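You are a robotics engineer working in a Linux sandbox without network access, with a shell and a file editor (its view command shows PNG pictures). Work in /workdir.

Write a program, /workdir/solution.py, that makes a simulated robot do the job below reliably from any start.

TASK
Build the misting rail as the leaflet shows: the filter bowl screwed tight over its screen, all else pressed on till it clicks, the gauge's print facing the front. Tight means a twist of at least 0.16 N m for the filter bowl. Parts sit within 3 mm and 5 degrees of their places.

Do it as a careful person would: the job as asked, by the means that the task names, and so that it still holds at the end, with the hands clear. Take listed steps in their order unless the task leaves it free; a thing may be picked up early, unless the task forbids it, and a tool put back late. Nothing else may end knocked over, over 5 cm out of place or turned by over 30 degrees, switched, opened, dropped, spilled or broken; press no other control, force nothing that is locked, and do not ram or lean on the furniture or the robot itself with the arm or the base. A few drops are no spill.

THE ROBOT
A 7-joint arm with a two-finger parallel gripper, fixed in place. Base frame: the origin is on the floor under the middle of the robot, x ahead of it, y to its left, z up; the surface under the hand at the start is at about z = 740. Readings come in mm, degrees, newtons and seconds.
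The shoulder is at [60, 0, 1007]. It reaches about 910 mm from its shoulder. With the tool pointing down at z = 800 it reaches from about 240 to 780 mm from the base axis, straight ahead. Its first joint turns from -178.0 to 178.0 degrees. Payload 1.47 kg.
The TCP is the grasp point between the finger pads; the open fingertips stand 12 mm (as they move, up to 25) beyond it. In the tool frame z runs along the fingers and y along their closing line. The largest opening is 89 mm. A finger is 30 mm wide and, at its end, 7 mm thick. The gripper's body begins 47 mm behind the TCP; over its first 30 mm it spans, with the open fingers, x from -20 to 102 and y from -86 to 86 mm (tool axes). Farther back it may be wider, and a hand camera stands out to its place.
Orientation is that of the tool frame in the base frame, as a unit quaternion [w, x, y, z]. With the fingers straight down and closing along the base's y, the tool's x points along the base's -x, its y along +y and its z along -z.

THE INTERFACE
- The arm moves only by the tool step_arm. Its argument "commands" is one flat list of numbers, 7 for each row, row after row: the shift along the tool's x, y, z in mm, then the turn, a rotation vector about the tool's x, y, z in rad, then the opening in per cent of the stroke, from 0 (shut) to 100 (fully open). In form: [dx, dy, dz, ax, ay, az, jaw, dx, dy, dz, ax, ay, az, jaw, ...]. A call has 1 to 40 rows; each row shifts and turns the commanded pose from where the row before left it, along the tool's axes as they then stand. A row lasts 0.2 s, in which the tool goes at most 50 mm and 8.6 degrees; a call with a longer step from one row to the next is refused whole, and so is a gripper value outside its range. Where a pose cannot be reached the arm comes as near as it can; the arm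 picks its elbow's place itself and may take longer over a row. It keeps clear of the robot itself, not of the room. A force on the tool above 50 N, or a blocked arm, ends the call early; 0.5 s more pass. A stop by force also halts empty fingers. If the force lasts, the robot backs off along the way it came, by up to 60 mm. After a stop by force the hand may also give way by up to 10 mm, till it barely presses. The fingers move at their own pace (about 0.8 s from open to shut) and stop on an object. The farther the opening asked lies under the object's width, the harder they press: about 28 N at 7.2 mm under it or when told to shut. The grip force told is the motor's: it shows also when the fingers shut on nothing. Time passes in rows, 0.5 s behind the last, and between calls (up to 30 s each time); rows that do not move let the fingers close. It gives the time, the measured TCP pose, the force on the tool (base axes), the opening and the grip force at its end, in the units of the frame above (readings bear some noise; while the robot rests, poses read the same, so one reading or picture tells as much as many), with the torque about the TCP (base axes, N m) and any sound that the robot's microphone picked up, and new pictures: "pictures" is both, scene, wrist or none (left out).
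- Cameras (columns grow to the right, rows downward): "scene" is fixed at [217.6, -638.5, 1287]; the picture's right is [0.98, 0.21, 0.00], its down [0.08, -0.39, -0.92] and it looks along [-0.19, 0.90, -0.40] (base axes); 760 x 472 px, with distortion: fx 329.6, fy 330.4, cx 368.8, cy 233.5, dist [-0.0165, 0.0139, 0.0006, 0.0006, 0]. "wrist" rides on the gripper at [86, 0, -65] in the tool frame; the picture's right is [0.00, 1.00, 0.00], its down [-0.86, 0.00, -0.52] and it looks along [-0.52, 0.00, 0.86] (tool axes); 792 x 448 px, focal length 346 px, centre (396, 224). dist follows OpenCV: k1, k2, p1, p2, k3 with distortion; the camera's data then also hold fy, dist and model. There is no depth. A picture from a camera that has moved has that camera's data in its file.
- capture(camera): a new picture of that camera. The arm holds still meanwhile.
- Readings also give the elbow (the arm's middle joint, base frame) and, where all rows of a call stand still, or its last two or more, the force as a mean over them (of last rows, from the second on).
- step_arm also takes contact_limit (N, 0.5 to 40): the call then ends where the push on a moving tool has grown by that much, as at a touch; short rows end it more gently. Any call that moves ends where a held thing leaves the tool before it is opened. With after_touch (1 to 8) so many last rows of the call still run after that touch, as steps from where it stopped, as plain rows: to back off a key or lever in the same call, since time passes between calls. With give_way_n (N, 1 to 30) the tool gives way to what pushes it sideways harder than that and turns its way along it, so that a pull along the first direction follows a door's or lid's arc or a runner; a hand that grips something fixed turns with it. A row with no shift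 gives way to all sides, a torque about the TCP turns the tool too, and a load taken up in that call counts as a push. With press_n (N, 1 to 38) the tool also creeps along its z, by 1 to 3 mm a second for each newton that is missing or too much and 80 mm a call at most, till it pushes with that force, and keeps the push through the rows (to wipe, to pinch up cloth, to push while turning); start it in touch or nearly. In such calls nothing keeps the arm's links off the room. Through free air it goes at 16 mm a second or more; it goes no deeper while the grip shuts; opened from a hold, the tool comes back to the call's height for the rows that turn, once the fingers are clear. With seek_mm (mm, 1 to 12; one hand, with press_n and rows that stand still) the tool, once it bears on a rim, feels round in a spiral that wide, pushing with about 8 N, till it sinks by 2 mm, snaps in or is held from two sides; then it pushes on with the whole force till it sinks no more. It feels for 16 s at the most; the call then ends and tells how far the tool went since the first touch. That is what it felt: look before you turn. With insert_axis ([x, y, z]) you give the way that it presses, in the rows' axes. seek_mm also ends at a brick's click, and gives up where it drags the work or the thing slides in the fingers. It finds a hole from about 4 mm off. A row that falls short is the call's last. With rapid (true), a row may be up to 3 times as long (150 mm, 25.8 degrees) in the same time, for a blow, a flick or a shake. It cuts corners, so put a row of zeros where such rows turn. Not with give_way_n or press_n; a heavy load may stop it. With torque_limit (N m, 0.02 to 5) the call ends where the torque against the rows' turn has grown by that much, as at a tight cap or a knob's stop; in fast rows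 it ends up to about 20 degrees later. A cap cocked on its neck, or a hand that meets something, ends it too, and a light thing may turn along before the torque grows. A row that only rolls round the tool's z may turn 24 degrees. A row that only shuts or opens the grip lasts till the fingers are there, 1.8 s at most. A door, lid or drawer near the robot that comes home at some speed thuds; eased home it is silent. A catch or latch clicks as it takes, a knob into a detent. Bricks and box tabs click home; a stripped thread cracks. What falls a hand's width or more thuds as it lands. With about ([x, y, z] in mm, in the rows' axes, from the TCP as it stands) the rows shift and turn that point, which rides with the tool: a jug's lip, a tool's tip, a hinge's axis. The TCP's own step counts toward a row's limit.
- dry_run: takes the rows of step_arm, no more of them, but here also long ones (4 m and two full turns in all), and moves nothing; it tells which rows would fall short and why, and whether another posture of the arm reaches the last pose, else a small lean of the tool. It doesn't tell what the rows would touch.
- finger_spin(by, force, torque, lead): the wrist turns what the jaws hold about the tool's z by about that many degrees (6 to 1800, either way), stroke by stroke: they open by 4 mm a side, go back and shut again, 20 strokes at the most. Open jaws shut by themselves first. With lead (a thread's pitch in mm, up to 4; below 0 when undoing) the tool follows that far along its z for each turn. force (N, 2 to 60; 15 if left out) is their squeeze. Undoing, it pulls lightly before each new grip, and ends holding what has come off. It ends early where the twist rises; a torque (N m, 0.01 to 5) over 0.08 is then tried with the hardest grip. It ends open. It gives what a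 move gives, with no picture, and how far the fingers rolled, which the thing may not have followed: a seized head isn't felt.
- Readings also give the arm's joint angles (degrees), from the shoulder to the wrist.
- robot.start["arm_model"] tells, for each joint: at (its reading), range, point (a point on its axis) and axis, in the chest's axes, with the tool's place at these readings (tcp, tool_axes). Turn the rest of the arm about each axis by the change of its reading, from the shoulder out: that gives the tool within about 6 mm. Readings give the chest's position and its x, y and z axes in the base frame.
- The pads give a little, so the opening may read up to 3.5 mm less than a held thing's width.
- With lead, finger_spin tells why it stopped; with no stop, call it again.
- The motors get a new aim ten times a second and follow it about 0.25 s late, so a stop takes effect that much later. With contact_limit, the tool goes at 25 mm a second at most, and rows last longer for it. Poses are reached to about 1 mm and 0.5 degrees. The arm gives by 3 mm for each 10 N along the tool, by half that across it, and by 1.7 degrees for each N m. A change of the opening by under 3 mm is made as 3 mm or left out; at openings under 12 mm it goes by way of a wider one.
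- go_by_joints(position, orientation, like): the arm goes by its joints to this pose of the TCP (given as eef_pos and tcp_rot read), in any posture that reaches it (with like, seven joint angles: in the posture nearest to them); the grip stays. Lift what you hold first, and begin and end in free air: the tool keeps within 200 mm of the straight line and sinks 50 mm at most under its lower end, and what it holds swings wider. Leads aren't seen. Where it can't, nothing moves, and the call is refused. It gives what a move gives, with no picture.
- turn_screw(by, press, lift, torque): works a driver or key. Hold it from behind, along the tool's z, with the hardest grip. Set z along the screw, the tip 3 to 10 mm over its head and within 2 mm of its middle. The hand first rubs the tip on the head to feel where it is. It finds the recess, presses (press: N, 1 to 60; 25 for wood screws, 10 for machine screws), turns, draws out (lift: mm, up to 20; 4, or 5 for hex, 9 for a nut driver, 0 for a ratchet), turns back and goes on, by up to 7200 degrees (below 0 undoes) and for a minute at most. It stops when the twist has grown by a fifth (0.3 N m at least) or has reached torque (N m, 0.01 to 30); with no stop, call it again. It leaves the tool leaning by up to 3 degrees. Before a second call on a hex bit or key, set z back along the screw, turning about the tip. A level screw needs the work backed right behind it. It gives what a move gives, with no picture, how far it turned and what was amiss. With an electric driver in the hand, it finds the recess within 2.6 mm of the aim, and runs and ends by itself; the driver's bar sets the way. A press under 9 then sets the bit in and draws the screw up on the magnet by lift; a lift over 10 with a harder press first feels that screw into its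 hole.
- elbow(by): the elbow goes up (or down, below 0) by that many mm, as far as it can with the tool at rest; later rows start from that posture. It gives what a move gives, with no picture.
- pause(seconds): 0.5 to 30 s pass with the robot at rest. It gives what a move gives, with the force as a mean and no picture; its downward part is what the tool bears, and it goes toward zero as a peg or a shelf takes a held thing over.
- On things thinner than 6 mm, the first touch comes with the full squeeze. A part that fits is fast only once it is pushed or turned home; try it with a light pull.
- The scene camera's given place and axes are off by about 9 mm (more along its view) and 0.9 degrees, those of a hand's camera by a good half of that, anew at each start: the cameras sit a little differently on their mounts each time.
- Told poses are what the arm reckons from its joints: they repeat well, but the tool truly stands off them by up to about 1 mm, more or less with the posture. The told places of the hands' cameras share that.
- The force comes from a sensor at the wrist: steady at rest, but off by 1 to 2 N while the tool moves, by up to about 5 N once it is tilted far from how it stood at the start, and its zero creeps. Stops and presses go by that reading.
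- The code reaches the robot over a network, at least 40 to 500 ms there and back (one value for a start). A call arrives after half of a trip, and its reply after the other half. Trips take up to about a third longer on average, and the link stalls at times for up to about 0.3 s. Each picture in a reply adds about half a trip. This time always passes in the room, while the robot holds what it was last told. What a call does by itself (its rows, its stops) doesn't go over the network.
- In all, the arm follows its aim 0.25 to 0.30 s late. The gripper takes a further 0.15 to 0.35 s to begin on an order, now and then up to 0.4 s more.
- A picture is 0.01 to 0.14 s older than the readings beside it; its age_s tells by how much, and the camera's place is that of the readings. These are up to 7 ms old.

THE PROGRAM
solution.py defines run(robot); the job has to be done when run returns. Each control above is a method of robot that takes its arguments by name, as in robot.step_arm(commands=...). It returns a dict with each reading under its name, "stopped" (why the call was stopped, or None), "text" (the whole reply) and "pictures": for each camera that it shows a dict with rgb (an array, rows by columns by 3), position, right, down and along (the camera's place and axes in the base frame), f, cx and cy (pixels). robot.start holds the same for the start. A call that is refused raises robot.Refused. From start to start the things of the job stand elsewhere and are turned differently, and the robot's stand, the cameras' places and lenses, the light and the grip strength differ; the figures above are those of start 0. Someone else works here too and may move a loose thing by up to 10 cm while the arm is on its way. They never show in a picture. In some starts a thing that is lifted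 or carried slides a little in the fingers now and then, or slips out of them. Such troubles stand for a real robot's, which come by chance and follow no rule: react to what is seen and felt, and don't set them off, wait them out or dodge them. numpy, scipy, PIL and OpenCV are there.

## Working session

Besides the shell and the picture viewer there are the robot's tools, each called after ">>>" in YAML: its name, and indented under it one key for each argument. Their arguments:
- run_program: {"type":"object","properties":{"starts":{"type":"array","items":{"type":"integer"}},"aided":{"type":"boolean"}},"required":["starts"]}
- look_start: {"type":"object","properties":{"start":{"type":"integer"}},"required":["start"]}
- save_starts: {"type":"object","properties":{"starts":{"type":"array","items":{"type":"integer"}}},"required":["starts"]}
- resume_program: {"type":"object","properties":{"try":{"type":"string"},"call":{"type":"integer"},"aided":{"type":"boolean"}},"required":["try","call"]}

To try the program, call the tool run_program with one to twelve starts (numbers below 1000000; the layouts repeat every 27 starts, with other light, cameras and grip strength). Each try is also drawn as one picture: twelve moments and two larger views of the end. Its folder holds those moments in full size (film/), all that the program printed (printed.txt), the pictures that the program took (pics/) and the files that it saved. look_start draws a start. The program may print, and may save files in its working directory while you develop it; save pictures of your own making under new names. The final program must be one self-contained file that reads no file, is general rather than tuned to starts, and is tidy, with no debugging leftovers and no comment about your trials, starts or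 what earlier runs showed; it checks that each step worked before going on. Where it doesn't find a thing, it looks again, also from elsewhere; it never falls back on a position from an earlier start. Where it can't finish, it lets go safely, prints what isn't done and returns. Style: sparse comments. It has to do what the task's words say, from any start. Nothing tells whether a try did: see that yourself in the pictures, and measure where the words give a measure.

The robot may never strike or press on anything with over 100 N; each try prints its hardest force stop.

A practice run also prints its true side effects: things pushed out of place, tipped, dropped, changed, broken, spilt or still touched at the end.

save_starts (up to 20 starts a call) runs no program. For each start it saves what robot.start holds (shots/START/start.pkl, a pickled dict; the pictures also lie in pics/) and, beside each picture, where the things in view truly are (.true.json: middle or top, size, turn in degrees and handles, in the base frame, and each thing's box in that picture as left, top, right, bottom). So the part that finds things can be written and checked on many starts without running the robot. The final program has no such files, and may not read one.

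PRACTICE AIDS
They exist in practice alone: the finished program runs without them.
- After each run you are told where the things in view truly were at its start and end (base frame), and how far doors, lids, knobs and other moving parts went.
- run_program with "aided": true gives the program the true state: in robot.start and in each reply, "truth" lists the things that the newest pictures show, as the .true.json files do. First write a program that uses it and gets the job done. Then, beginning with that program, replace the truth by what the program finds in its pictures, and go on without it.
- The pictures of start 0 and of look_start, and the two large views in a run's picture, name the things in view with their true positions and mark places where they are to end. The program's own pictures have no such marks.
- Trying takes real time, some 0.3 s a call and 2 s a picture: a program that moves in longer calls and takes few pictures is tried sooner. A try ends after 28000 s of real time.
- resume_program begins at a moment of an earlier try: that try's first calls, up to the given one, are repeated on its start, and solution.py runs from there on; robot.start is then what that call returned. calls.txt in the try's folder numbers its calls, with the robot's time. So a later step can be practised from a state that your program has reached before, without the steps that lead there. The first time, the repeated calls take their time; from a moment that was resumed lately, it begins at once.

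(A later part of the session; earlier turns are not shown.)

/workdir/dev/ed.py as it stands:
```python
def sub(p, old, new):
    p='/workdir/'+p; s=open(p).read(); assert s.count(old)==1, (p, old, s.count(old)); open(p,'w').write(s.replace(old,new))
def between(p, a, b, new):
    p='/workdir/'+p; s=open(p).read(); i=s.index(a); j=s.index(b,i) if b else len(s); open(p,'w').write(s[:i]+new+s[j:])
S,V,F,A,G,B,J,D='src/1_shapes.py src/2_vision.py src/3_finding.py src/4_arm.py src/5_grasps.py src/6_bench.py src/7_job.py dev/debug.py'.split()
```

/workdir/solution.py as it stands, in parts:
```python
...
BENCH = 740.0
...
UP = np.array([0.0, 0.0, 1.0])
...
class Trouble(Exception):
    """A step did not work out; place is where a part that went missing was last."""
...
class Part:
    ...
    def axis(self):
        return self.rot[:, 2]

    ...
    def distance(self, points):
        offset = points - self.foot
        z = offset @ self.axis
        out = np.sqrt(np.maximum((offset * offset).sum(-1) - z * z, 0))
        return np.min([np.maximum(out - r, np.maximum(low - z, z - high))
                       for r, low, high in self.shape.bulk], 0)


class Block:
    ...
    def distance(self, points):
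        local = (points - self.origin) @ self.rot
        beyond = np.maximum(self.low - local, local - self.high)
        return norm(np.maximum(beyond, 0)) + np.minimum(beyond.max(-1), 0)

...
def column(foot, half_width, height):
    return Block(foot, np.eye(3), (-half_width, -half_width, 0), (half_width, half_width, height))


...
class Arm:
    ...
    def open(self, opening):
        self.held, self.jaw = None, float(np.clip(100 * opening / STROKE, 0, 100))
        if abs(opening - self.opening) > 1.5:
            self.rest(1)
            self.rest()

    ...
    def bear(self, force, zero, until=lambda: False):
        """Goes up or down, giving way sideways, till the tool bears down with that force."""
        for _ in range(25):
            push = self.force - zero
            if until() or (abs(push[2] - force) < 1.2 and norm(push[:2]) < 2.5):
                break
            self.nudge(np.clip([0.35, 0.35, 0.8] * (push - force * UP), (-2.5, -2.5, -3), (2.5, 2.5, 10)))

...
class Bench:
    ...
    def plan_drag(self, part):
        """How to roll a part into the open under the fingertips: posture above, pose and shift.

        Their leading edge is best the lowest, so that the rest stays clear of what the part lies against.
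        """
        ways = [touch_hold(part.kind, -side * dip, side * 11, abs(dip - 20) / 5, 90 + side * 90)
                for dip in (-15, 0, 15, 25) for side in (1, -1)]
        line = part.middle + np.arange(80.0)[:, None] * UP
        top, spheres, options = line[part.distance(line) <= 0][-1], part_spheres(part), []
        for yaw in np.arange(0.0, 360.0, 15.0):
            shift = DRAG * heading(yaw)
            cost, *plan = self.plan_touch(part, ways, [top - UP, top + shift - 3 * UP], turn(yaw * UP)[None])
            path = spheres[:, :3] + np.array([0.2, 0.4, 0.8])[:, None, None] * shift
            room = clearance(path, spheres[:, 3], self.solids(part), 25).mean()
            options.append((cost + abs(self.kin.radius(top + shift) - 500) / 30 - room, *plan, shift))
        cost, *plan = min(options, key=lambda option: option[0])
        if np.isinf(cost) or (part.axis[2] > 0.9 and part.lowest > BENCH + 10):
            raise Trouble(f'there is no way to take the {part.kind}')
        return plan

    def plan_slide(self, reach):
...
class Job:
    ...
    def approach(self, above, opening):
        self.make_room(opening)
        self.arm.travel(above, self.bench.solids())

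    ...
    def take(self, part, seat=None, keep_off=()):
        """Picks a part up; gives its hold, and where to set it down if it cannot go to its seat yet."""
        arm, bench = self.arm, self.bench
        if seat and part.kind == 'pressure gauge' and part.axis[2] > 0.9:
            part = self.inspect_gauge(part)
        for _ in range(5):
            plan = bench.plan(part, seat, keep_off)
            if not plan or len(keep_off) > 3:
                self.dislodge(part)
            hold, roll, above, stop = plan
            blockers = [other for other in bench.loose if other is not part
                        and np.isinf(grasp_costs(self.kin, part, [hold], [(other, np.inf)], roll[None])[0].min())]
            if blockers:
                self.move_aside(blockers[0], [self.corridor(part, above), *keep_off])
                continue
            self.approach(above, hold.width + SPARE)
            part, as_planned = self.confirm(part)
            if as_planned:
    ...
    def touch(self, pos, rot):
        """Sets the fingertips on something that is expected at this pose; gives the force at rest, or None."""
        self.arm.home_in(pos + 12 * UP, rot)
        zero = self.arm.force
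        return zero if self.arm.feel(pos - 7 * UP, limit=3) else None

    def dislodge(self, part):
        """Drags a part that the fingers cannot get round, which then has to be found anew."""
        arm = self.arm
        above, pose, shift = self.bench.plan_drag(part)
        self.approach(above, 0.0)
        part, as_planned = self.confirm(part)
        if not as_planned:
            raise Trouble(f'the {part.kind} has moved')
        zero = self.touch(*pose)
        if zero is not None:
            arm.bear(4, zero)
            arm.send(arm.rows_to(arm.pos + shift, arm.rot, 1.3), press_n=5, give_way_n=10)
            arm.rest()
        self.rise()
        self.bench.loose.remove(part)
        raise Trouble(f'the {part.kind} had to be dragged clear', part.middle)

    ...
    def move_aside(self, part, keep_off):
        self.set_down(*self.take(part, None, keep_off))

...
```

```bash
cd /workdir && cat src/1_shapes.py src/2_vision.py
```

```text
"""Builds the misting rail. Lengths are in mm, angles in degrees, forces in N."""
import contextlib
import functools
import itertools

import cv2
import numpy as np
from scipy import ndimage
from scipy.optimize import least_squares
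from scipy.spatial import ConvexHull
from scipy.spatial.transform import Rotation

BENCH = 740.0
RAIL_TOP = 776.0
PEG_FOOT = 755.0
UP = np.array([0.0, 0.0, 1.0])

# Along the manifold: the filter head, then the six spigots.
STATIONS = (-135.1, -80.0, -25.0, 25.0, 67.0, 109.0, 151.0)


class Trouble(Exception):
    """A step did not work out; place is where a part that went missing was last."""

    def __init__(self, message, place=None):
        super().__init__(message)
        self.place = place


def norm(v):
    return np.linalg.norm(v, axis=-1)


def unit(v):
    return v / np.maximum(norm(v), 1e-9)[..., None]


def heading(angle):
    a = np.radians(angle)
    return np.stack([np.cos(a), np.sin(a), 0.0 * a], -1)


def bearing(v):
    return np.degrees(np.arctan2(v[..., 1], v[..., 0]))


def wrap(angle):
    return (angle + 180.0) % 360.0 - 180.0


def turn(vector):
    return Rotation.from_rotvec(vector, degrees=True).as_matrix()


def turn_between(a, b):
    """The rotation vector from frame a to frame b, in a's axes."""
    return Rotation.from_matrix(a.T @ b).as_rotvec(degrees=True)


def frame(axis):
    """A frame with the given z axis; its x is as near to level as can be."""
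    x = np.cross(UP, axis) if abs(axis[2]) < 0.99 else np.cross([0.0, 1.0, 0.0], axis)
    return np.column_stack([unit(x), np.cross(axis, unit(x)), axis])


class Shape:
    """A solid of revolution: rows of radius, height and the colour up to the next row."""

    def __init__(self, rows, bulk, grip=None, clear_from=np.inf, bore=0.0, open_ended=False):
        self.profile = np.array([row[:2] for row in rows], float)
        self.colours = [row[2] for row in rows[:-1]]
        self.bulk = bulk
        self.grip = grip
        self.clear_from = clear_from
        self.bore = bore
        self.radius, self.length = self.profile.max(0)
        self.rims = [row for row in self.profile[int(open_ended):] if row[0] > 0]
        self.rims += [(bore, clear_from)] if bore else []

    def seen(self, points, eye):
        """Which points the solid itself does not hide from the eye."""
        steps = np.geomspace(0.5, 1.5 * max(self.length, 2 * self.radius), 18)
        ray = points[:, None] + unit(eye - points)[:, None] * steps[:, None]
        heights = self.profile[:, 1] + 1e-6 * np.arange(len(self.profile))
        wall = np.interp(ray[..., 2], heights, self.profile[:, 0], 0, 0)
        out = norm(ray[..., :2])
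        return ~((out < wall - 0.12) & (out >= self.bore) & (ray[..., 2] < self.clear_from)).any(1)

    def outline(self, eye, spacing):
        """Points and tangents of the rims and silhouettes that show from the eye."""
        points, tangents = [], []
        for r, z in self.rims:
            angles = np.linspace(0, 360, int(6.3 * r / spacing) + 4, endpoint=False)
            points.append(r * heading(angles) + z * UP)
            tangents.append(heading(angles + 90))
        for (r0, z0), (r1, z1) in zip(self.profile, self.profile[1:]):
            if z1 - z0 < 2:
                continue
            graze = (r0 + (r1 - r0) / (z1 - z0) * (eye[2] - z0)) / max(norm(eye[:2]), 1e-6)
            if abs(graze) >= 1:
                continue
            share = np.linspace(0.08, 0.92, int((z1 - z0) / spacing) + 2)[:, None]
            for side in (-1, 1):
                out = heading(bearing(eye) + side * np.degrees(np.arccos(graze)))
                edge = out * (r1 - r0) + (z1 - z0) * UP
                points.append(out * r0 + z0 * UP + share * edge)
                tangents.append(np.tile(unit(edge), (len(share), 1)))
        points, tangents = np.vstack(points), np.vstack(tangents)
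        shown = self.seen(points, eye)
        return points[shown], tangents[shown]

    def patches(self, eye):
        """For each colour, surface points that face the eye and the area that each shows."""
        found = {}
        out = heading(np.arange(0.0, 360.0, 30.0))
        for (r0, z0), (r1, z1), colour in zip(self.profile, self.profile[1:], self.colours):
            if colour is None:
                continue
            for share in (0.3, 0.7):
                r = r0 + share * (r1 - r0)
                points = r * out + (z0 + share * (z1 - z0)) * UP
                area = r * ((out * (z1 - z0) - (r1 - r0) * UP) * unit(eye - points)).sum(1)
                found.setdefault(colour, []).append(np.column_stack([points, area]))
        for colour, rows in found.items():
            rows = np.vstack(rows)
            rows = rows[rows[:, 3] > 0]
            rows = rows[self.seen(rows[:, :3], eye)]
            if len(rows):
                yield colour, rows[:, :3], rows[:, 3]


def riser_shape(length, colour):
    rows = [(0, 0, 'dark'), (4.3, 0, colour), (8.45, 0, colour), (8.45, 13, None), (6.4, 13, colour),
            (6.4, length - 6.3, None), (7.9, length - 6.3, colour), (7.9, length, colour),
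            (3.85, length, colour), (3.85, length + 9, None), (2.6, length + 12, None), (0, length + 12)]
    return Shape(rows, [(8.5, 0, length), (4, length, length + 12)], grip=(15.8, length - 6.3, length))


def riser_tip_shape(colour):
    rows = [(6.4, 0, colour), (6.4, 10, None), (7.9, 10, colour), (7.9, 16.3, colour), (3.85, 16.3, colour),
            (3.85, 25.3, None), (2.6, 28.3, None), (0, 28.3)]
    return Shape(rows, [(8, 0, 28.3)], open_ended=True)


def nozzle_shape(colour):
    rows = [(0, 0, None), (4.3, 0, colour), (10, 0, colour), (10, 19, colour), (4.8, 24, None),
            (2.7, 24, None), (2.7, 27, None), (0, 27)]
    return Shape(rows, [(10, 0, 21), (5, 21, 27)], grip=(20, 0, 19))


# bulk: cylinders (radius, from, to) that enclose it; grip: the width and the stretch to hold.
SHAPES = {
    'filter screen': Shape(
        [(0, 0, 'dark'), (5.5, 0, 'light'), (9.6, 0, 'grey'), (9.6, 34, 'light'), (5.5, 34, 'dark'), (0, 34)],
        [(9.6, 0, 34)], grip=(19.2, 0, 34)),
    'filter bowl': Shape(
        [(0, 0, None), (14.8, 0, 'dark'), (19.3, 0, 'dark'), (19.3, 14, None), (18, 14, 'glass'),
         (18, 48, None), (16.5, 53.5, 'glass'), (0, 54)],
        [(19.3, 0, 54)], grip=(38, 0, 49), clear_from=14, bore=14.8),
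    'valve wheel': Shape(
        [(0, 0, 'dark'), (4.3, 0, 'red'), (8.8, 0, 'red'), (8.8, 14.5, 'red'), (16.3, 14.5, 'red'),
         (16.3, 23, 'red'), (14.2, 26, 'red'), (0, 26)],
        [(9, 0, 14.5), (16.5, 14.5, 26)], grip=(32.5, 14.5, 23.5)),
    'pressure gauge': Shape(
        [(0, 0, 'dark'), (4.3, 0, 'brass'), (10.2, 0, 'brass'), (10.2, 13.6, 'dark'), (20, 13.6, 'dark'),
         (20, 28.7, None), (17.9, 30, 'light'), (0, 30)],
        [(11, 0, 13.6), (20, 13.6, 30)], grip=(40, 13.6, 28.7)),
    'short riser': riser_shape(55, 'grey'),
    'long riser': riser_shape(95, 'dark'),
    'short riser tip': riser_tip_shape('grey'),
    'long riser tip': riser_tip_shape('dark'),
    'orange nozzle': nozzle_shape('orange'),
    'blue nozzle': nozzle_shape('blue'),
    'filter head': Shape(
        [(14.2, 0, 'dark'), (14.2, 7.8, 'dark'), (4.85, 7.8, 'dark'), (4.85, 17.7, None), (3, 21, None), (0, 21)],
        [(14.2, 0, 8), (5, 8, 21)]),
    'spigot': Shape(
        [(3.85, 0, 'brass'), (3.85, 9, 'brass'), (2.57, 12, 'brass'), (0, 12)], [(4, 0, 12)]),
}


class Part:
    """A round part; foot is the middle of its lower end and rot's z its axis."""

    def __init__(self, kind, foot, rot):
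        self.kind, self.foot, self.rot = kind, np.array(foot, float), rot
        self.shape = SHAPES[kind]

    @property
    def axis(self):
        return self.rot[:, 2]

    @property
    def middle(self):
        return self.foot + self.axis * self.shape.length / 2

    @property
    def lowest(self):
        return self.foot[2] + (self.shape.profile @ [-norm(self.axis[:2]), self.axis[2]]).min()

    def carried(self, pos, rot):
        """This part, given in the frame (pos, rot), in that frame's parent."""
        return Part(self.kind, pos + rot @ self.foot, rot @ self.rot)

    def within(self, pos, rot):
        return Part(self.kind, (self.foot - pos) @ rot, rot.T @ self.rot)

    def nudged(self, shift, spin=(0.0, 0.0, 0.0)):
        rot = turn(spin) @ self.rot
        return Part(self.kind, self.middle + shift - rot[:, 2] * self.shape.length / 2, rot)

    def distance(self, points):
        offset = points - self.foot
        z = offset @ self.axis
        out = np.sqrt(np.maximum((offset * offset).sum(-1) - z * z, 0))
        return np.min([np.maximum(out - r, np.maximum(low - z, z - high))
                       for r, low, high in self.shape.bulk], 0)


class Block:
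    """A box, given by two corners in the frame (origin, rot)."""

    def __init__(self, origin, rot, low, high):
        self.origin, self.rot = origin, rot
        self.low, self.high = np.array(low, float), np.array(high, float)

    def distance(self, points):
        local = (points - self.origin) @ self.rot
        beyond = np.maximum(self.low - local, local - self.high)
        return norm(np.maximum(beyond, 0)) + np.minimum(beyond.max(-1), 0)

    def corners(self):
        return self.origin + np.array(list(itertools.product(*zip(self.low, self.high)))) @ self.rot.T


def column(foot, half_width, height):
    return Block(foot, np.eye(3), (-half_width, -half_width, 0), (half_width, half_width, height))


class Rail:
    """The manifold; its front is at -y when the filter head is at -x."""

    def __init__(self, x, y, yaw):
        self.pose = np.array([x, y, yaw])
        self.origin, self.rot = np.array([x, y, RAIL_TOP]), turn(yaw * UP)
        self.stations = [Part('spigot' if i else 'filter head', self.origin + s * self.rot[:, 0], self.rot)
                         for i, s in enumerate(STATIONS)]
        self.plate = Block(self.origin, self.rot, (-167, -40, -36), (177, 40, -30))
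        self.body = Block(self.origin, self.rot, (-159, -21, -36), (169, 21, 0))
        self.inlet = Block(self.origin, self.rot, (-183, -9, -26), (-160, 9, -6))
        self.solids = [self.plate, self.body, self.inlet] + self.stations


class Strip:
    """The wooden strip on whose pegs the risers come."""

    def __init__(self, centre, yaw):
        origin, rot = np.array([*centre, BENCH]), turn(yaw * UP)
        self.board = Block(origin, rot, (-91, -26, 0), (91, 26, PEG_FOOT - BENCH))
        self.pegs = [origin + along * rot[:, 0] for along in (-66, -22, 22, 66)]
        self.solids = [self.board] + [Block(peg, rot, (-4, -4, 0), (4, 4, 26)) for peg in self.pegs]


def resting(kind, spot, axis, floor=BENCH):
    """The part at rest with its middle over the spot."""
    part = Part(kind, spot - axis * SHAPES[kind].length / 2, frame(axis))
    return part.nudged((floor - part.lowest) * UP)


# Colours as log brightness, log red/green and log blue/green against the bench: mean, spread.
COLOURS = {
    'red': ((-0.4, 0.88, -0.04), (0.7, 0.42, 0.2)),
    'orange': ((-0.3, 0.6, -0.66), (0.7, 0.2, 0.3)),
    'blue': ((-0.4, -0.41, 0.52), (0.7, 0.26, 0.24)),
    'brass': ((-0.3, 0.17, -0.55), (1.2, 0.22, 0.42)),
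    'nozzle tip': ((-0.9, 0.22, -0.8), (1.2, 0.17, 0.45)),
    'wood': ((-0.15, 0.28, -0.45), (0.6, 0.13, 0.2)),
    'dark': ((-1.05, 0.0, 0.0), (0.55, 0.25, 0.25)),
    'light': ((0.3, 0.0, 0.0), (0.33, 0.15, 0.15)),
    'grey': ((-0.55, 0.0, 0.0), (0.4, 0.17, 0.17)),
    'glass': ((-0.15, -0.02, 0.04), (0.45, 0.12, 0.12)),
}


def fingertip(opening):
    """How far the fingertips stand beyond the TCP."""
    return np.sqrt(54.7 ** 2 - (opening / 2 - 9.4) ** 2) - 30.04


def quaternion_frame(q):
    return Rotation.from_quat(np.roll(q, -1)).as_matrix()


class Camera:
    """What is learnt of the wrist camera: its mounting error and how the bench looks in it."""

    def __init__(self):
        self.mount = np.zeros(6)
        self.bench = np.full(3, 128.0)

    def balance(self, views):
        pixels = np.vstack([v.rgb[:290:4, ::4].reshape(-1, 3) for v in views]) + 8.0
        logs = np.log(pixels)
        centre = np.median(logs, 0)
        for _ in range(8):
            off = logs - centre
            near = (np.abs(off.mean(1)) < 0.3) & (np.ptp(off, axis=1) < 0.08)
            centre = np.median(logs[near], 0) if near.any() else centre
        self.bench = np.exp(centre)


class View:
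    """One picture of the wrist camera."""

    def __init__(self, reply, camera):
        picture = reply['pictures']['wrist']
        self.camera, self.rgb = camera, picture['rgb']
        self.told_pos = np.array(picture['position'], float)
        u, _, vt = np.linalg.svd(np.column_stack([picture['right'], picture['down'], picture['along']]))
        self.told_rot = u @ vt
        self.focal, self.centre = picture['f'], np.array([picture['cx'], picture['cy']]) - 0.5
        self.tool_pos, self.tool_rot = np.array(reply['eef_pos'], float), quaternion_frame(reply['tcp_rot'])
        self.opening = reply['gripper_width']
        self.size = np.array(self.rgb.shape[1::-1])
        self.maps = {}

    def pose(self, mount=None):
        mount = self.camera.mount if mount is None else mount
        return self.told_pos + self.told_rot @ mount[:3], self.told_rot @ turn(mount[3:])

    def project(self, points, mount=None):
        pos, rot = self.pose(mount)
        local = (points - pos) @ rot
        return self.focal * local[..., :2] / np.maximum(local[..., 2:], 1.0) + self.centre

    def rays(self, pixels):
        flat = (pixels - self.centre) / self.focal
        return np.concatenate([flat, np.ones_like(flat[..., :1])], -1) @ self.pose()[1].T

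    def scale(self, point):
        """Pixels for each mm at the point."""
        pos, rot = self.pose()
        return self.focal / max((point - pos) @ rot[:, 2], 1.0)

    def shows(self, points, margin=6):
        """Which points are in the picture and not behind a finger."""
        pixels = self.project(points)
        shown = ((pixels > margin) & (pixels < self.size - margin)).all(-1)
        eye = (self.pose()[0] - self.tool_pos) @ self.tool_rot
        local = (points - self.tool_pos) @ self.tool_rot
        tip = fingertip(self.opening)
        for x in (17, 8, 0, -8, -17):
            share = (eye[0] - x) / np.maximum(eye[0] - local[..., 0], 1e-3)
            y, z = np.abs(eye[1] + share * (local[..., 1] - eye[1])), eye[2] + share * (local[..., 2] - eye[2])
            beside = y - self.opening / 2
            shown &= ~((share < 1) & (z < tip + 3) & (beside > -1.5) & (beside < 11 + 0.45 * (tip - z))
                       & (np.abs(local[..., 1]) > self.opening / 2 + 2.5))
        return shown

    def map(self, name):
        if name not in self.maps:
            self.maps[name] = self.make_map(name).astype(np.float16)
        return self.maps[name]

    def make_map(self, name):
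        rgb, bench = self.rgb.astype(np.float32), np.float32(self.camera.bench)
        if name == 'smooth':
            return cv2.GaussianBlur(np.sqrt((rgb + 4) / bench) * 190, (0, 0), 0.7)
        if name == 'tone':
            ratio = (cv2.GaussianBlur(rgb, (0, 0), 0.6) + 8) / bench
            red, green, blue = np.log(ratio).transpose(2, 0, 1)
            return np.dstack([np.log(ratio.mean(2)), red - green, blue - green])
        if name == 'edge':
            # Edge strength from 0 to 1, as a vector at twice the edge normal's angle.
            dx, dy = (cv2.Sobel(np.float32(self.map('smooth')), -1, *d) / 8 for d in ((1, 0), (0, 1)))
            double = np.dstack([(dx * dx - dy * dy).sum(2), 2 * (dx * dy).sum(2)])
            power = norm(double)[..., None]
            return double / (power + 1e-6) * np.sqrt(power) / (np.sqrt(power) + 7)
        if name == 'thing':
            return cv2.morphologyEx(np.uint8(self.map('odd') > 0.3), cv2.MORPH_CLOSE, np.ones((9, 9)))
        tone = np.float32(self.map('tone'))
        if name == 'plain':
            return norm(tone / np.float32([0.45, 0.1, 0.1])) < 1
        if name == 'speck':
            yellow = cv2.GaussianBlur(tone[..., 1] - tone[..., 2], (0, 0), 1)
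            speck = cv2.morphologyEx(yellow, cv2.MORPH_TOPHAT, np.ones((15, 15)))
            return cv2.dilate(np.clip(speck * 5 - 0.2, 0, 1), np.ones((7, 7)))
        # The rest go by the tone against that of the wider surroundings.
        small = np.uint8(np.clip(cv2.resize(tone, None, fx=0.25, fy=0.25) * 70 + 160, 0, 255))
        contrast = tone - (np.float32(cv2.resize(cv2.medianBlur(small, 31), tuple(self.size))) - 159.5) / 70
        if name == 'tinted':
            return norm(contrast[..., 1:]) > 0.2
        return np.clip(norm(contrast / np.float32([0.6, 0.4, 0.4])) * 1.2 - 0.2, 0, 1)

    def pick(self, image, pixels):
        at = np.clip(np.rint(pixels), 0, self.size - 1).astype(int)
        return np.float32(image[at[..., 1], at[..., 0]])

    def sample(self, name, pixels):
        """A map's values at the pixels, or how like a colour they are."""
        if name not in COLOURS:
            return self.pick(self.map(name), pixels)
        mean, spread = np.float32(COLOURS[name])
        off = (self.sample('tone', pixels) - mean) / spread
        if name in ('dark', 'light'):
            off[..., 0] *= off[..., 0] * mean[0] < 0
        return 1 / (1 + (off * off).sum(-1) ** 2 / 2)

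    def interpolate(self, name, grid):
        """A map's values at a grid of places between the pixels."""
        left, top = np.clip(grid.min((0, 1)) - 3, 0, self.size - 2).astype(int)
        right, bottom = np.clip(grid.max((0, 1)) + 4, 2, self.size).astype(int)
        patch, at = np.float32(self.map(name)[top:bottom, left:right]), np.float32(grid - [left, top])
        return cv2.remap(patch, at[..., 0], at[..., 1], cv2.INTER_CUBIC, borderMode=cv2.BORDER_REPLICATE)

    def normals(self, points, tangents):
        pixels = self.project(points)
        along = unit(self.project(points + 0.1 * tangents) - pixels)
        return pixels, along[:, ::-1] * [-1, 1]

    def edge_offsets(self, pixels, normals, reach):
        """How far along each normal the likeliest edge lies, and its strength."""
        steps = np.arange(-reach - 1, reach + 1.01, 0.25)
        lines = self.interpolate('smooth', pixels[:, None] + normals[:, None] * steps[:, None])
        slope, steps = norm(lines[:, 4:] - lines[:, :-4]), steps[2:-2]
        peak = (slope[:, 1:-1] >= slope[:, :-2]) & (slope[:, 1:-1] > slope[:, 2:])
        merit = np.minimum(slope[:, 1:-1], 25) * peak * np.exp(-(steps[1:-1] / reach) ** 2)
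        best, rows = merit.argmax(1) + 1, np.arange(len(pixels))
        a, b, c = (slope[rows, best + k] for k in (-1, 0, 1))
        offsets = steps[best] + 0.125 * np.clip((a - c) / np.minimum(a - 2 * b + c, -1e-6), -1, 1)
        return offsets, b * (merit.max(1) > 0)


def unhidden(view, points, screens):
    shown = view.shows(points)
    if screens and len(points):
        eye = view.pose()[0]
        ray = points[:, None] + unit(eye - points)[:, None] * np.arange(4.0, min(norm(eye - points[0]), 220), 6)[:, None]
        for solid in screens:
            shown &= (solid.distance(ray) > 0.5).all(1)
    return shown


def outline(view, part, screens=(), pixels_apart=3.0):
    """The part's edges that the view shows, in the part's frame, and their share of all."""
    eye = (view.pose()[0] - part.foot) @ part.rot
    spacing = max(pixels_apart / view.scale(part.middle), part.shape.radius / 8)
    points, tangents = part.shape.outline(eye, spacing)
    shown = unhidden(view, part.foot + points @ part.rot.T, screens)
    return points[shown], tangents[shown], shown.mean()


def match(view, part, reach=0.0, screens=()):
    """How well the part fits the picture (0 to 1) at the best shift within reach, and that shift."""
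    points, tangents, share = outline(view, part, screens)
    if share < 0.45 or len(points) < 8:
        return None, np.zeros(2)
    pixels, normals = view.normals(part.foot + points @ part.rot.T, tangents @ part.rot.T)
    double = np.column_stack([normals[:, 0] ** 2 - normals[:, 1] ** 2, 2 * normals[:, 0] * normals[:, 1]])
    patches = []
    for colour, spots, area in part.shape.patches((view.pose()[0] - part.foot) @ part.rot):
        spots = part.foot + spots @ part.rot.T
        shown = unhidden(view, spots, screens)
        if shown.any():
            weight = area[shown] / np.sqrt(area[shown].sum())
            patches.append((colour, view.project(spots[shown]), weight))
    total = sum(weight.sum() for _, _, weight in patches) + 1e-6

    # Every side of the part has to find its edges.
    sides = np.maximum((pixels - pixels.mean(0)) @ heading(np.arange(0.0, 360.0, 60.0))[:, :2].T, 0) + 1e-3
    sides /= sides.sum(0)

    # A nozzle's ends look much alike but for its brass tip.
    tip = part.foot + (part.shape.length - 1) * part.axis
    pointed = 'nozzle' in part.kind and part.axis @ unit(view.pose()[0] - tip) > -0.3

    def merit(shifts):
        edges = (view.sample('edge', pixels + shifts[:, None]) * double).sum(2)
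        edges = 0.7 * edges.mean(1) + 0.3 * (edges @ sides).min(1)
        colours = sum(view.sample(c, at + shifts[:, None]) @ weight for c, at, weight in patches) / total
        brass = 0.8 + 0.4 * view.sample('nozzle tip', view.project(tip) + shifts) if pointed else 1
        return np.sqrt(np.maximum(edges, 1e-3) * np.maximum(colours, 1e-3)) * brass

    best, reach = np.zeros(2), reach * view.scale(part.middle)
    step = max(1.0, reach / 7)
    while True:
        line = np.arange(-round(reach / step), round(reach / step) + 1) * step
        shifts = best + np.stack(np.meshgrid(line, line), -1).reshape(-1, 2)
        merits = merit(shifts)
        best = shifts[merits.argmax()]
        if step <= 1:
            return float(merits.max()), best
        reach, step = step, max(1.0, step / 3)


def slid(view, part, shift, ways=np.eye(3)[:2]):
    """The part moved by a shift in the picture; it goes along two ways, by default on its level."""
    slope = view.project(part.middle + ways) - view.project(part.middle)
    damping = (0.12 * view.scale(part.middle)) ** 2 * np.eye(2)
    return part.nudged(np.linalg.solve(slope @ slope.T + damping, slope @ shift) @ ways)


def fit(views, model, spread, reaches=(4, 3, 2, 1.5), screens=()):
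    """Fits the edges of model(x) = (parts, camera mount) to the views; x is about 0 +- spread."""
    spread = np.array(spread, float)
    x = np.zeros(len(spread))
    for reach in reaches:
        parts, mount = model(x)
        varied = [model(x + step) for step in 0.01 * np.eye(len(x))]
        slopes, offsets, weights = [], [], []
        for view, (i, part) in itertools.product(views, enumerate(parts)):
            points, tangents, _ = outline(view, part, screens, 2.0)
            if len(points) < 5:
                continue
            world = part.foot + points @ part.rot.T
            normals = view.normals(world, tangents @ part.rot.T)[1]
            pixels = view.project(world, mount)
            offset, strength = view.edge_offsets(pixels, normals, reach)
            moved = [view.project(p[i].foot + points @ p[i].rot.T, m) for p, m in varied]
            slopes.append(((np.array(moved) - pixels) * normals).sum(2).T / 0.01)
            offsets.append(offset)
            weights.append(np.clip((strength - 3) / 12, 0, 1))
        if not slopes:
            break
        slopes, offsets, weights = np.vstack(slopes), np.concatenate(offsets), np.concatenate(weights)
        prior, step = 4 / spread ** 2, np.zeros(len(x))
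        for _ in range(5):
            robust = weights / (1 + ((offsets - slopes @ step) * 3 / reach) ** 2)
            step = np.linalg.solve(slopes.T @ (slopes * robust[:, None]) + np.diag(prior),
                                   slopes.T @ (robust * offsets) - prior * x)
        x += step
    return x


def settle(views, part, screens=(), reaches=(4, 3, 2, 1.5)):
    """Refines the place and heading of a part that is at rest."""
    def model(x):
        return [part.nudged([x[0], x[1], 0.0], x[2] * UP)], None
    spin = 15 if abs(part.axis[2]) < 0.9 else 1e-3
    return model(fit(views, model, (6, 6, spin), reaches, screens))[0][0]
```

```bash
cd /workdir && grep -n "sight\b\|has moved\|plan_drag\|examine" runs/036_start4/log.txt | tail -40 | cut -c1-200; echo; tail -40 runs/036_start18/log.txt | cut -c1-220
```

```text
109:[666] examine (short riser@[438.1 153.8 755. ] 0.59) -> (0.60 short riser@[437.9 153.9 755. ]) #41 3s
112:[678] sight  -> (0.65 short riser@[438.2 154.3 755. ]) #42 
125:[732] sight  -> (0.70 long riser@[362.2 197.1 755. ]) #44 
128:[806] examine (long riser@[362.4 197.4 755. ] 0.72) -> (0.73 long riser@[362.3 197.6 755. ]) #50 3s
131:[816] sight  -> (0.71 long riser@[362.6 197.7 755. ]) #51 
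146:[866] sight  -> (0.72 long riser@[399.1 175.7 755. ]) #53 
150:[941] examine (long riser@[306.5 191.5 748.4]/[0.87, -0.5, 0.0] 0.63) -> (0.62 long riser@[306.7 191.8 748.4]/[0.87, -0.5, 0.0]) #59 3s
153:[941] plan_drag (long riser@[306.7 191.8 748.4]/[0.87, -0.5, 0.0]) -> (. ([353.1 165.  781.7] .) [ -0. -45.   0.])  
154:[954] sight  -> (0.41 long riser@[393.3 140.5 748.4]/[-0.86, 0.52, 0.0]) #60 
155:>>> Setback: the long riser has moved.
157:[973] sight  -> (0.72 long riser@[306.2 192.6 748.4]/[0.87, -0.5, 0.0]) #61 
159:[973] plan_drag (long riser@[306.2 192.6 748.4]/[0.87, -0.5, 0.0]) -> (. ([352.5 165.7 781.7] .) [ -0. -45.   0.])  
160:[989] sight  -> (0.33 long riser@[387.3 132.  748.4]/[-0.77, 0.64, 0.0]) #62 
161:>>> Setback: the long riser has moved.
163:[1007] sight  -> (0.58 long riser@[304.3 188.8 748.4]/[0.89, -0.46, 0.0]) #63 
165:[1007] plan_drag (long riser@[304.3 188.8 748.4]/[0.89, -0.46, 0.0]) -> (. ([351.8 164.  781.7] .) [ 11.6 -43.5   0. ])  
166:[1023] sight  -> (0.49 long riser@[393.9 141.5 748.4]/[-0.87, 0.5, 0.0]) #64 
167:>>> Setback: the long riser has moved.
169:[1042] sight  -> (0.68 long riser@[306.6 192.8 748.4]/[0.87, -0.5, 0.0]) #65 
171:[1042] plan_drag (long riser@[306.6 192.8 748.4]/[0.87, -0.5, 0.0]) -> (. ([352.9 165.9 781.7] .) [ -0. -45.   0.])  
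172:[1058] sight  -> (0.42 long riser@[393.5 140.3 748.4]/[-0.86, 0.52, 0.0]) #66 
173:>>> Setback: the long riser has moved.
175:[1076] sight  -> (0.72 long riser@[306.4 192.8 748.4]/[0.87, -0.5, 0.0]) #67 
177:[1076] plan_drag (long riser@[306.4 192.8 748.4]/[0.87, -0.5, 0.0]) -> (. ([352.7 166.  781.7] .) [ -0. -45.   0.])  
178:[1092] sight  -> (0.39 long riser@[393.5 140.2 748.4]/[-0.86, 0.52, 0.0]) #68 
179:>>> Setback: the long riser has moved.
181:[1111] sight  -> (0.71 long riser@[306.4 192.6 748.4]/[0.87, -0.5, 0.0]) #69 
183:[1111] plan_drag (long riser@[306.4 192.6 748.4]/[0.87, -0.5, 0.0]) -> (. ([352.7 165.7 781.7] .) [ -0. -45.   0.])  
184:[1127] sight  -> (0.39 long riser@[393.6 140.  748.4]/[-0.86, 0.52, 0.0]) #70 
185:>>> Setback: the long riser has moved.
187:[1145] sight  -> (0.71 long riser@[306.2 192.7 748.4]/[0.87, -0.5, 0.0]) #71 
189:[1145] plan_drag (long riser@[306.2 192.7 748.4]/[0.87, -0.5, 0.0]) -> (. ([352.6 165.9 781.7] .) [ -0. -45.   0.])  
190:[1161] sight  -> (0.39 long riser@[393.5 140.3 748.4]/[-0.86, 0.52, 0.0]) #72 
191:>>> Setback: the long riser has moved.
193:[1180] sight  -> (0.70 long riser@[306.3 192.6 748.4]/[0.87, -0.5, 0.0]) #73 
195:[1180] plan_drag (long riser@[306.3 192.6 748.4]/[0.87, -0.5, 0.0]) -> (. ([352.6 165.8 781.7] .) [ -0. -45.   0.])  
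196:[1196] sight  -> (0.02 long riser@[405.7 154.1 748.4]/[-0.94, 0.35, 0.0]) #74 
198:[1242] examine (long riser@[306.6 191.9 748.4]/[0.87, -0.5, 0.0] 0.54) -> (0.61 long riser@[306.6 191.9 748.4]/[0.87, -0.5, 0.0]) #80 3s
201:[1242] plan_drag (long riser@[306.6 191.9 748.4]/[0.87, -0.5, 0.0]) -> (. ([352.9 165.1 781.7] .) [ -0. -45.   0.])  
202:[1255] sight  -> (0.17 long riser@[398.9 137.1 748.4]/[-0.86, 0.52, 0.0]) #81 

[555]   shut 16.0
[570] TEST lays short riser@[456.8 224.8 763.4]/[-0.06, 1.0, 0.0]
>>> Setback: TEST dropped the short riser.
[629] examine (short riser@[459.3 218.2 748.4]/[-0.12, 0.99, 0.0] 0.47) -> (0.46 short riser@[456.2 218.3 748.4]/[-0.07, 1.0, 0.0]) #41 3s
[629] adopt  -> None [] 
[629] plan (short riser@[423.5 166.1 755. ] short riser@[628.1 179.4 776. ] ()) -> (hold(-15,w16,c1.9) . . None)  
[643] sight  -> (0.67 short riser@[423.8 166.3 755. ]) #42 
[656]   shut 16.0
[662]   TRUTH #43 short riser d(tool) [-1.   0.4 -0.6] dz 0.8 tilt 1 (thought 0) lean -15
[662]   held #43 m0.57 dmid(tool) [-0.4 -0.1 -0.4] tip -0.0
[662] sight_support  -> ([-0.2 -0.9  0. ] .)  
[668]   feel True left [0.1 0.1 7.5] F [0.3 0.2 0.7]
[670]   bear 5: moved [ 0.6  0.1 -0.1] F [-0.7 -0.2  4.1] 2s
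[670]   press from depth allowance 6.0
[674]    ! snap None
[674]   bear 30: moved [-0.3  0.  -1.2] F [-2.3 -0.7 15.6] 5s
[679]   LANDED short riser lean -15 err x 0.4 y 0.3 z -0.1
[679]   bear 0.5: moved [0. 0. 0.] F [0.3 0.1 1.5] 0s
[685] plan (short riser@[456.2 218.3 748.4]/[-0.07, 1.0, 0.0] short riser@[631.7 137.6 776. ] ()) -> None  2s
>>> Setback: there is no way to take the short riser.
[694] plan (short riser@[456.2 218.3 748.4]/[-0.07, 1.0, 0.0] short riser@[631.7 137.6 776. ] ()) -> None  2s
>>> Setback: there is no way to take the short riser.
[703] plan (short riser@[456.2 218.3 748.4]/[-0.07, 1.0, 0.0] short riser@[631.7 137.6 776. ] ()) -> None  2s
>>> Setback: there is no way to take the short riser.
[707] plan (short riser@[456.2 218.3 748.4]/[-0.07, 1.0, 0.0] short riser@[631.7 137.6 776. ] ()) -> None  
>>> Setback: there is no way to take the short riser.
[711] plan (short riser@[456.2 218.3 748.4]/[-0.07, 1.0, 0.0] short riser@[631.7 137.6 776. ] ()) -> None  
>>> Setback: there is no way to take the short riser.
[715] plan (short riser@[456.2 218.3 748.4]/[-0.07, 1.0, 0.0] short riser@[631.7 137.6 776. ] ()) -> None  2s
>>> Setback: there is no way to take the short riser.
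[719] plan (short riser@[456.2 218.3 748.4]/[-0.07, 1.0, 0.0] short riser@[631.7 137.6 776. ] ()) -> None  2s
>>> Setback: there is no way to take the short riser.
[724] plan (short riser@[456.2 218.3 748.4]/[-0.07, 1.0, 0.0] short riser@[631.7 137.6 776. ] ()) -> None  2s
>>> Setback: there is no way to take the short riser.
[728] plan (short riser@[456.2 218.3 748.4]/[-0.07, 1.0, 0.0] short riser@[631.7 137.6 776. ] ()) -> None  2s
>>> Setback: there is no way to take the short riser.
[733] plan (short riser@[456.2 218.3 748.4]/[-0.07, 1.0, 0.0] short riser@[631.7 137.6 776. ] ()) -> None  2s
>>> Setback: there is no way to take the short riser.
>>> Not fitted: short riser, long riser, long riser, orange nozzle, orange nozzle, blue nozzle, blue nozzle
[739] END done 5 cpu 77
```

```bash
cd /workdir && cat dev/lv.py; python dev/lv.py 036_start4 f 60 61 2>&1 | tail
```

```text
exec(open('/workdir/dev/env.py').read())
def rundir(r): return sorted(glob.glob(f'/workdir/runs/*{r}'))[-1]
_C={}
def getview(r,i):
    d=rundir(r)
    if d not in _C: _C[d]=pickle.load(open(d+'/L.pkl','rb'))
    e=dict(_C[d][i]); w=dict(e['pictures']['wrist']); w['rgb']=cv2.imdecode(w['rgb'],1); e['pictures']={'wrist':w}
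    cam=Camera(); cam.mount=e['dev']['mount'].copy(); cam.bench=e['dev']['bench']; v=View(e,cam); D=e['dev']
    v.held=D['held'] and Part(*D['held']); v.loose=[Part(*p) for p in D['loose']]; v.who=D['who']
    b=Bench(None); b.rail=None if D['rail'] is None else Rail(*D['rail']); b.done=D['done']; b.loose=v.loose; v.b=b
    return v
def overlay(v,sc=1.0):
    im=cv2.resize((255*(v.rgb[...,::-1]/255.)**.8).astype(np.uint8),None,fx=sc,fy=sc,interpolation=cv2.INTER_CUBIC)
    P=v.loose+([v.held.carried(v.tool_pos,v.tool_rot)] if v.held else [])+([v.b.top(i) for i in range(7)] if v.b.rail else [])
    for p in P:
        if (p.middle-v.pose()[0])@v.pose()[1][:,2]<30: continue
        for u in (v.project(p.foot+outline(v,p,(),6)[0]@p.rot.T)+.5)*sc-.5: cv2.circle(im,(int(u[0]*8),int(u[1]*8)),6,(0,255,0),-1,cv2.LINE_AA,3)
    return im
if __name__=='__main__':
    r=sys.argv[1]; mode=sys.argv[2]; ims=[]
    for i in map(int,sys.argv[3:]):
        v=getview(r,i)
        ims.append(label(overlay(v,1.6)[:560,353:913].copy() if mode=='c' else overlay(v,.8),f"{i} {v.who[-2]}"))
    sheet(ims,min(len(ims),3))
```

View /workdir/pics/m.png

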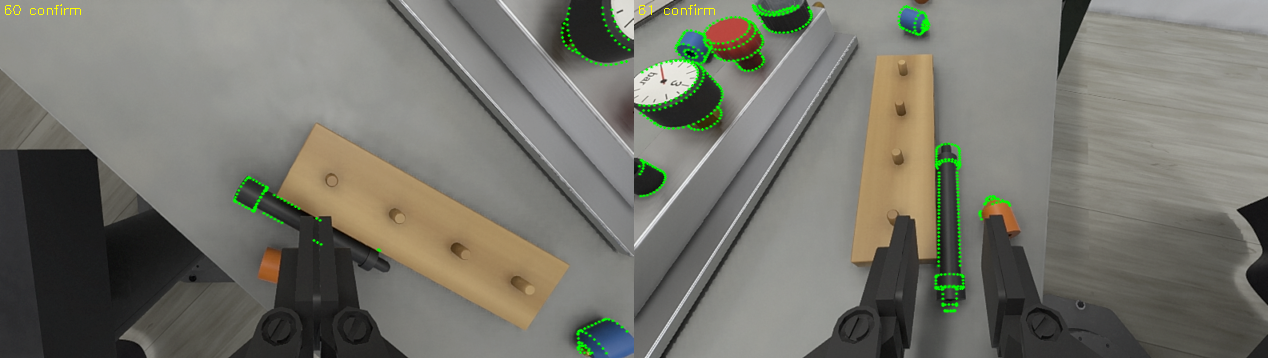

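```bash
cd /workdir && cp -r src bak/src_b && cat > /tmp/e.py <<'EOF'
exec(open('/workdir/dev/ed.py').read())
between(J, '    def dislodge(self, part):', '        zero = self.touch(*pose)\n        if zero is not None:\n            arm.bear(4', '''    def clear_around(self, part, keep_off):
        """Moves aside the neighbour that most crowds the hand over a part."""
        gaps = {other: other.distance(part.middle + 80 * UP) for other in self.bench.loose if other is not part}
        if len(keep_off) > 2 or min(gaps.values(), default=np.inf) > 130:
            raise Trouble(f'there is no way to take the {part.kind}')
        self.move_aside(min(gaps, key=gaps.get), [column(part.middle - 30 * UP, 90, 120), *keep_off])

    def dislodge(self, part, keep_off):
        """Drags a part that the fingers cannot get round, which then has to be found anew."""
        arm, plan = self.arm, self.bench.plan_drag(part)
        if not plan:
            return self.clear_around(part, keep_off)
        above, pose, shift = plan
        self.approach(above, 0.0)
''')
sub(J, '''                self.dislodge(part)
''', '''                self.dislodge(part, keep_off)
                continue
''')
sub(B, '''        if np.isinf(cost) or (part.axis[2] > 0.9 and part.lowest > BENCH + 10):
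            raise Trouble(f'there is no way to take the {part.kind}')
        return plan
''', '''        on_peg = part.axis[2] > 0.9 and part.lowest > BENCH + 10
        return None if np.isinf(cost) or on_peg else plan
''')
sub(B, '''"""How to roll a part into the open under the fingertips: posture above, pose and shift.
''', '''"""How to roll a part into the open under the fingertips: posture above, pose and shift; or None.
''')
EOF
python /tmp/e.py && cat dev/build.sh && dev/build.sh dev/debug.py dev/x3.py && python -m pyflakes solution.py 2>&1 | head
```

```text
#!/bin/sh
# build.sh [extra files...]
cd /workdir && cat src/*.py "$@" > solution.py && python -c "import ast;ast.parse(open('/workdir/solution.py').read())" && wc -l solution.py
2239 solution.py
python3.13: No module named pyflakes
```

>>> run_program:
  starts: [4,18,2,19]
  aided: true

```text
start 4: the program ran to its end; ended at 1932 s after 869 calls; force stops 0; side effects: none; picture: runs/037_start4/film.png
truly, at the start (base frame, mm): mist manifold middle [469.0, 287.0, 768.0], turned 134.0 degrees; filter screen middle [227.0, 351.0, 757.0], turned -110.0 degrees; filter bowl middle [433.0, 543.0, 767.0], turned -83.0 degrees; valve wheel middle [250.0, 547.0, 753.0], turned 166.0 degrees; pressure gauge middle [223.0, 271.0, 755.0], turned -104.0 degrees; long riser middle [362.0, 196.0, 808.0], turned -29.0 degrees; blue nozzle middle [617.0, 276.0, 750.0], turned -27.0 degrees; short riser middle [477.0, 131.0, 788.0], turned -29.0 degrees; orange nozzle middle [594.0, 52.0, 750.0], turned -14.0 degrees; short riser middle [438.0, 153.0, 788.0], turned -29.0 degrees; orange nozzle middle [332.0, 139.0, 750.0], turned -16.0 degrees; long riser middle [400.0, 174.0, 808.0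], turned -29.0 degrees; blue nozzle middle [539.0, 85.0, 750.0], turned -153.0 degrees; peg strip middle [419.0, 164.0, 753.0], turned -29.0 degrees
truly, at the end (base frame, mm): mist manifold middle [468.0, 286.0, 768.0], turned 134.0 degrees; filter screen middle [559.0, 191.0, 801.0], turned -167.0 degrees; filter bowl middle [560.0, 191.0, 804.0], turned -112.0 degrees; valve wheel middle [522.0, 231.0, 789.0], turned 170.0 degrees; pressure gauge middle [483.0, 270.0, 791.0], turned 134.0 degrees; long riser middle [449.0, 306.0, 830.0], turned -29.0 degrees; blue nozzle middle [449.0, 306.0, 885.0], turned -45.0 degrees; orange nozzle middle [390.0, 367.0, 845.0], turned 163.0 degrees; short riser middle [419.0, 336.0, 810.0], turned -5.0 degrees; orange nozzle middle [419.0, 336.0, 845.0], turned -135.0 degrees
Setback: the filter screen is not where it was seen.
Setback: TEST dropped the short riser.
Setback: the short riser had to be dragged clear.
Setback: the short riser had to be dragged clear.
Setback: the short riser had to be dragged clear.
Setback: the short riser had to be dragged clear.
Setback: TEST dropped the long riser.
Setback: TEST dropped the long riser.
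Setback: the long riser had to be dragged clear.
Setback: TEST dropped the orange nozzle.
Setback: TEST dropped the orange nozzle.
The misting rail is built.

start 18: the program ran to its end; ended at 1863 s after 811 calls; force stops 0; side effects: none; picture: runs/037_start18/film.png
truly, at the start (base frame, mm): mist manifold middle [622.0, 249.0, 768.0], turned -85.0 degrees; filter screen middle [583.0, 540.0, 757.0], turned -96.0 degrees; filter bowl middle [559.0, 477.0, 759.0], turned -47.0 degrees; valve wheel middle [434.0, 476.0, 753.0], turned -29.0 degrees; pressure gauge middle [447.0, 334.0, 755.0], turned 137.0 degrees; long riser middle [419.0, 255.0, 808.0], turned -87.0 degrees; blue nozzle middle [423.0, -10.0, 750.0], turned -170.0 degrees; short riser middle [426.0, 123.0, 788.0], turned -87.0 degrees; orange nozzle middle [530.0, 8.0, 750.0], turned -64.0 degrees; short riser middle [423.0, 167.0, 788.0], turned -87.0 degrees; orange nozzle middle [341.0, 143.0, 750.0], turned -89.0 degrees; long riser middle [421.0, 211.0, 808.0], turned -87.0 degrees; blue nozzle middle [469.0, 39.0, 750.0], turned 112.0 degrees; pale slat middle [573.0, -395.0, 747.0], turned 1.0 degrees; peg strip middle [422.0, 189.0, 753.0], turned -87.0 degrees; pale slat middle [573.0, -445.0, 747.0], turned -1.0 degrees
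truly, at the end (base frame, mm): mist manifold middle [621.0, 249.0, 768.0], turned -85.0 degrees; filter screen middle [610.0, 380.0, 801.0], turned -114.0 degrees; filter bowl middle [610.0, 381.0, 804.0], turned 168.0 degrees; valve wheel middle [615.0, 326.0, 789.0], turned -45.0 degrees; pressure gauge middle [620.0, 271.0, 791.0], turned -85.0 degrees; long riser middle [624.0, 221.0, 830.0], turned -107.0 degrees; blue nozzle middle [635.0, 95.0, 885.0], turned -73.0 degrees; short riser middle [631.0, 137.0, 810.0], turned 179.0 degrees; orange nozzle middle [631.0, 137.0, 845.0], turned 107.0 degrees; short riser middle [627.0, 179.0, 810.0], turned -102.0 degrees; orange nozzle middle [627.0, 179.0, 845.0], turned -165.0 degrees; long riser middle [635.0, 96.0, 830.0], turned -97.0 degrees; blue nozzle middle [624.0, 221.0, 885.0], turned -155.0 degrees
Setback: TEST dropped the short riser.
Setback: the short riser had to be dragged clear.
Setback: the short riser had to be dragged clear.
Setback: TEST dropped the long riser.
Setback: TEST dropped the long riser.
Setback: the long riser had to be dragged clear.
Setback: TEST dropped the orange nozzle.
Setback: TEST dropped the orange nozzle.
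The misting rail is built.

start 2: the program ran to its end; ended at 1617 s after 725 calls; force stops 0; side effects: none; picture: runs/037_start2/film.png
truly, at the start (base frame, mm): mist manifold middle [301.0, 501.0, 768.0], turned -171.0 degrees; filter screen middle [-11.0, 559.0, 757.0], turned -84.0 degrees; filter bowl middle [68.0, 569.0, 759.0], turned 10.0 degrees; valve wheel middle [-10.0, 621.0, 753.0], turned -34.0 degrees; pressure gauge middle [132.0, 314.0, 755.0], turned 46.0 degrees; long riser middle [321.0, 385.0, 808.0], turned -25.0 degrees; blue nozzle middle [525.0, 478.0, 750.0], turned -87.0 degrees; short riser middle [441.0, 329.0, 788.0], turned -25.0 degrees; orange nozzle middle [580.0, 399.0, 750.0], turned -64.0 degrees; short riser middle [401.0, 347.0, 788.0], turned -25.0 degrees; orange nozzle middle [587.0, 343.0, 750.0], turned -2.0 degrees; long riser middle [361.0, 366.0, 808.0], turned -25.0 degrees; blue nozzle middle [521.0, 295.0, 750.0], turned -18.0 degrees; peg strip middle [381.0, 357.0, 753.0], turned -25.0 degrees; misting rail leaflet middle [378.0, 720.0, 873.0], turned 2.0 degrees
truly, at the end (base frame, mm): mist manifold middle [301.0, 501.0, 768.0], turned -171.0 degrees; filter screen middle [431.0, 521.0, 801.0], turned -109.0 degrees; filter bowl middle [431.0, 522.0, 804.0], turned -25.0 degrees; valve wheel middle [377.0, 513.0, 789.0], turned -4.0 degrees; pressure gauge middle [323.0, 504.0, 791.0], turned -171.0 degrees; long riser middle [410.0, 400.0, 748.0], turned 63.0 degrees; blue nozzle middle [525.0, 478.0, 750.0], turned -87.0 degrees; short riser middle [190.0, 484.0, 810.0], turned -45.0 degrees; orange nozzle middle [580.0, 399.0, 750.0], turned -64.0 degrees; short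 riser middle [232.0, 490.0, 810.0], turned 4.0 degrees; orange nozzle middle [587.0, 343.0, 750.0], turned -2.0 degrees; long riser middle [273.0, 497.0, 830.0], turned 4.0 degrees; blue nozzle middle [521.0, 295.0, 750.0], turned -18.0 degrees; peg strip middle [382.0, 357.0, 753.0], turned -25.0 degrees
Setback: TEST dropped the short riser.
Setback: the short riser had to be dragged clear.
Setback: TEST dropped the long riser.
Setback: TEST dropped the long riser.
Setback: the long riser had to be dragged clear.
Setback: the long riser is not where it was seen.
Setback: the long riser is not where it was seen.
Setback: the long riser is not where it was seen.
Setback: the long riser is not where it was seen.
Setback: the long riser is not where it was seen.
Setback: the long riser is not where it was seen.
Setback: the long riser is not where it was seen.
Setback: the long riser is not where it was seen.
Not fitted: long riser, orange nozzle, orange nozzle, blue nozzle, blue nozzle

start 19: the program ran to its end; ended at 2471 s after 1213 calls; force stops 0; side effects: none; picture: runs/037_start19/film.png
truly, at the start (base frame, mm): mist manifold middle [473.0, 256.0, 768.0], turned 56.0 degrees; filter screen middle [56.0, 647.0, 757.0], turned -62.0 degrees; filter bowl middle [164.0, 792.0, 767.0], turned -41.0 degrees; valve wheel middle [81.0, 798.0, 753.0], turned -42.0 degrees; pressure gauge middle [112.0, 575.0, 755.0], turned -130.0 degrees; long riser middle [127.0, 460.0, 808.0], turned -38.0 degrees; blue nozzle middle [301.0, 397.0, 750.0], turned -30.0 degrees; short riser middle [231.0, 378.0, 788.0], turned -38.0 degrees; orange nozzle middle [100.0, 401.0, 750.0], turned -167.0 degrees; short riser middle [196.0, 405.0, 788.0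], turned -38.0 degrees; orange nozzle middle [341.0, 332.0, 750.0], turned 176.0 degrees; long riser middle [161.0, 433.0, 808.0], turned -38.0 degrees; blue nozzle middle [144.0, 296.0, 750.0], turned -150.0 degrees; peg strip middle [179.0, 419.0, 753.0], turned -38.0 degrees
truly, at the end (base frame, mm): mist manifold middle [472.0, 256.0, 768.0], turned 56.0 degrees; filter screen middle [399.0, 147.0, 801.0], turned -130.0 degrees; filter bowl middle [399.0, 147.0, 804.0], turned -159.0 degrees; valve wheel middle [429.0, 192.0, 789.0], turned 135.0 degrees; pressure gauge middle [460.0, 238.0, 791.0], turned 57.0 degrees; long riser middle [127.0, 460.0, 808.0], turned -38.0 degrees; blue nozzle middle [301.0, 397.0, 750.0], turned -30.0 degrees; short riser middle [495.0, 203.0, 748.0], turned 147.0 degrees; orange nozzle middle [100.0, 401.0, 750.0], turned -167.0 degrees; short riser middle [511.0, 314.0, 810.0], turned -74.0 degrees; orange nozzle middle [341.0, 332.0, 750.0], turned 176.0 degrees; long riser middle [161.0, 433.0, 808.0], turned -38.0 degrees; blue nozzle middle [144.0, 296.0, 750.0], turned -150.0 degrees
Setback: TEST dropped the short riser.
Setback: the short riser was not found.
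Setback: the short riser was not found.
Setback: the short riser was not found.
Setback: the short riser was not found.
Setback: the short riser was not found.
Setback: the short riser was not found.
Setback: the short riser was not found.
Setback: the short riser was not found.
Setback: the short riser was not found.
Setback: the short riser was not found.
Not fitted: short riser, long riser, long riser, orange nozzle, orange nozzle, blue nozzle, blue nozzle
```

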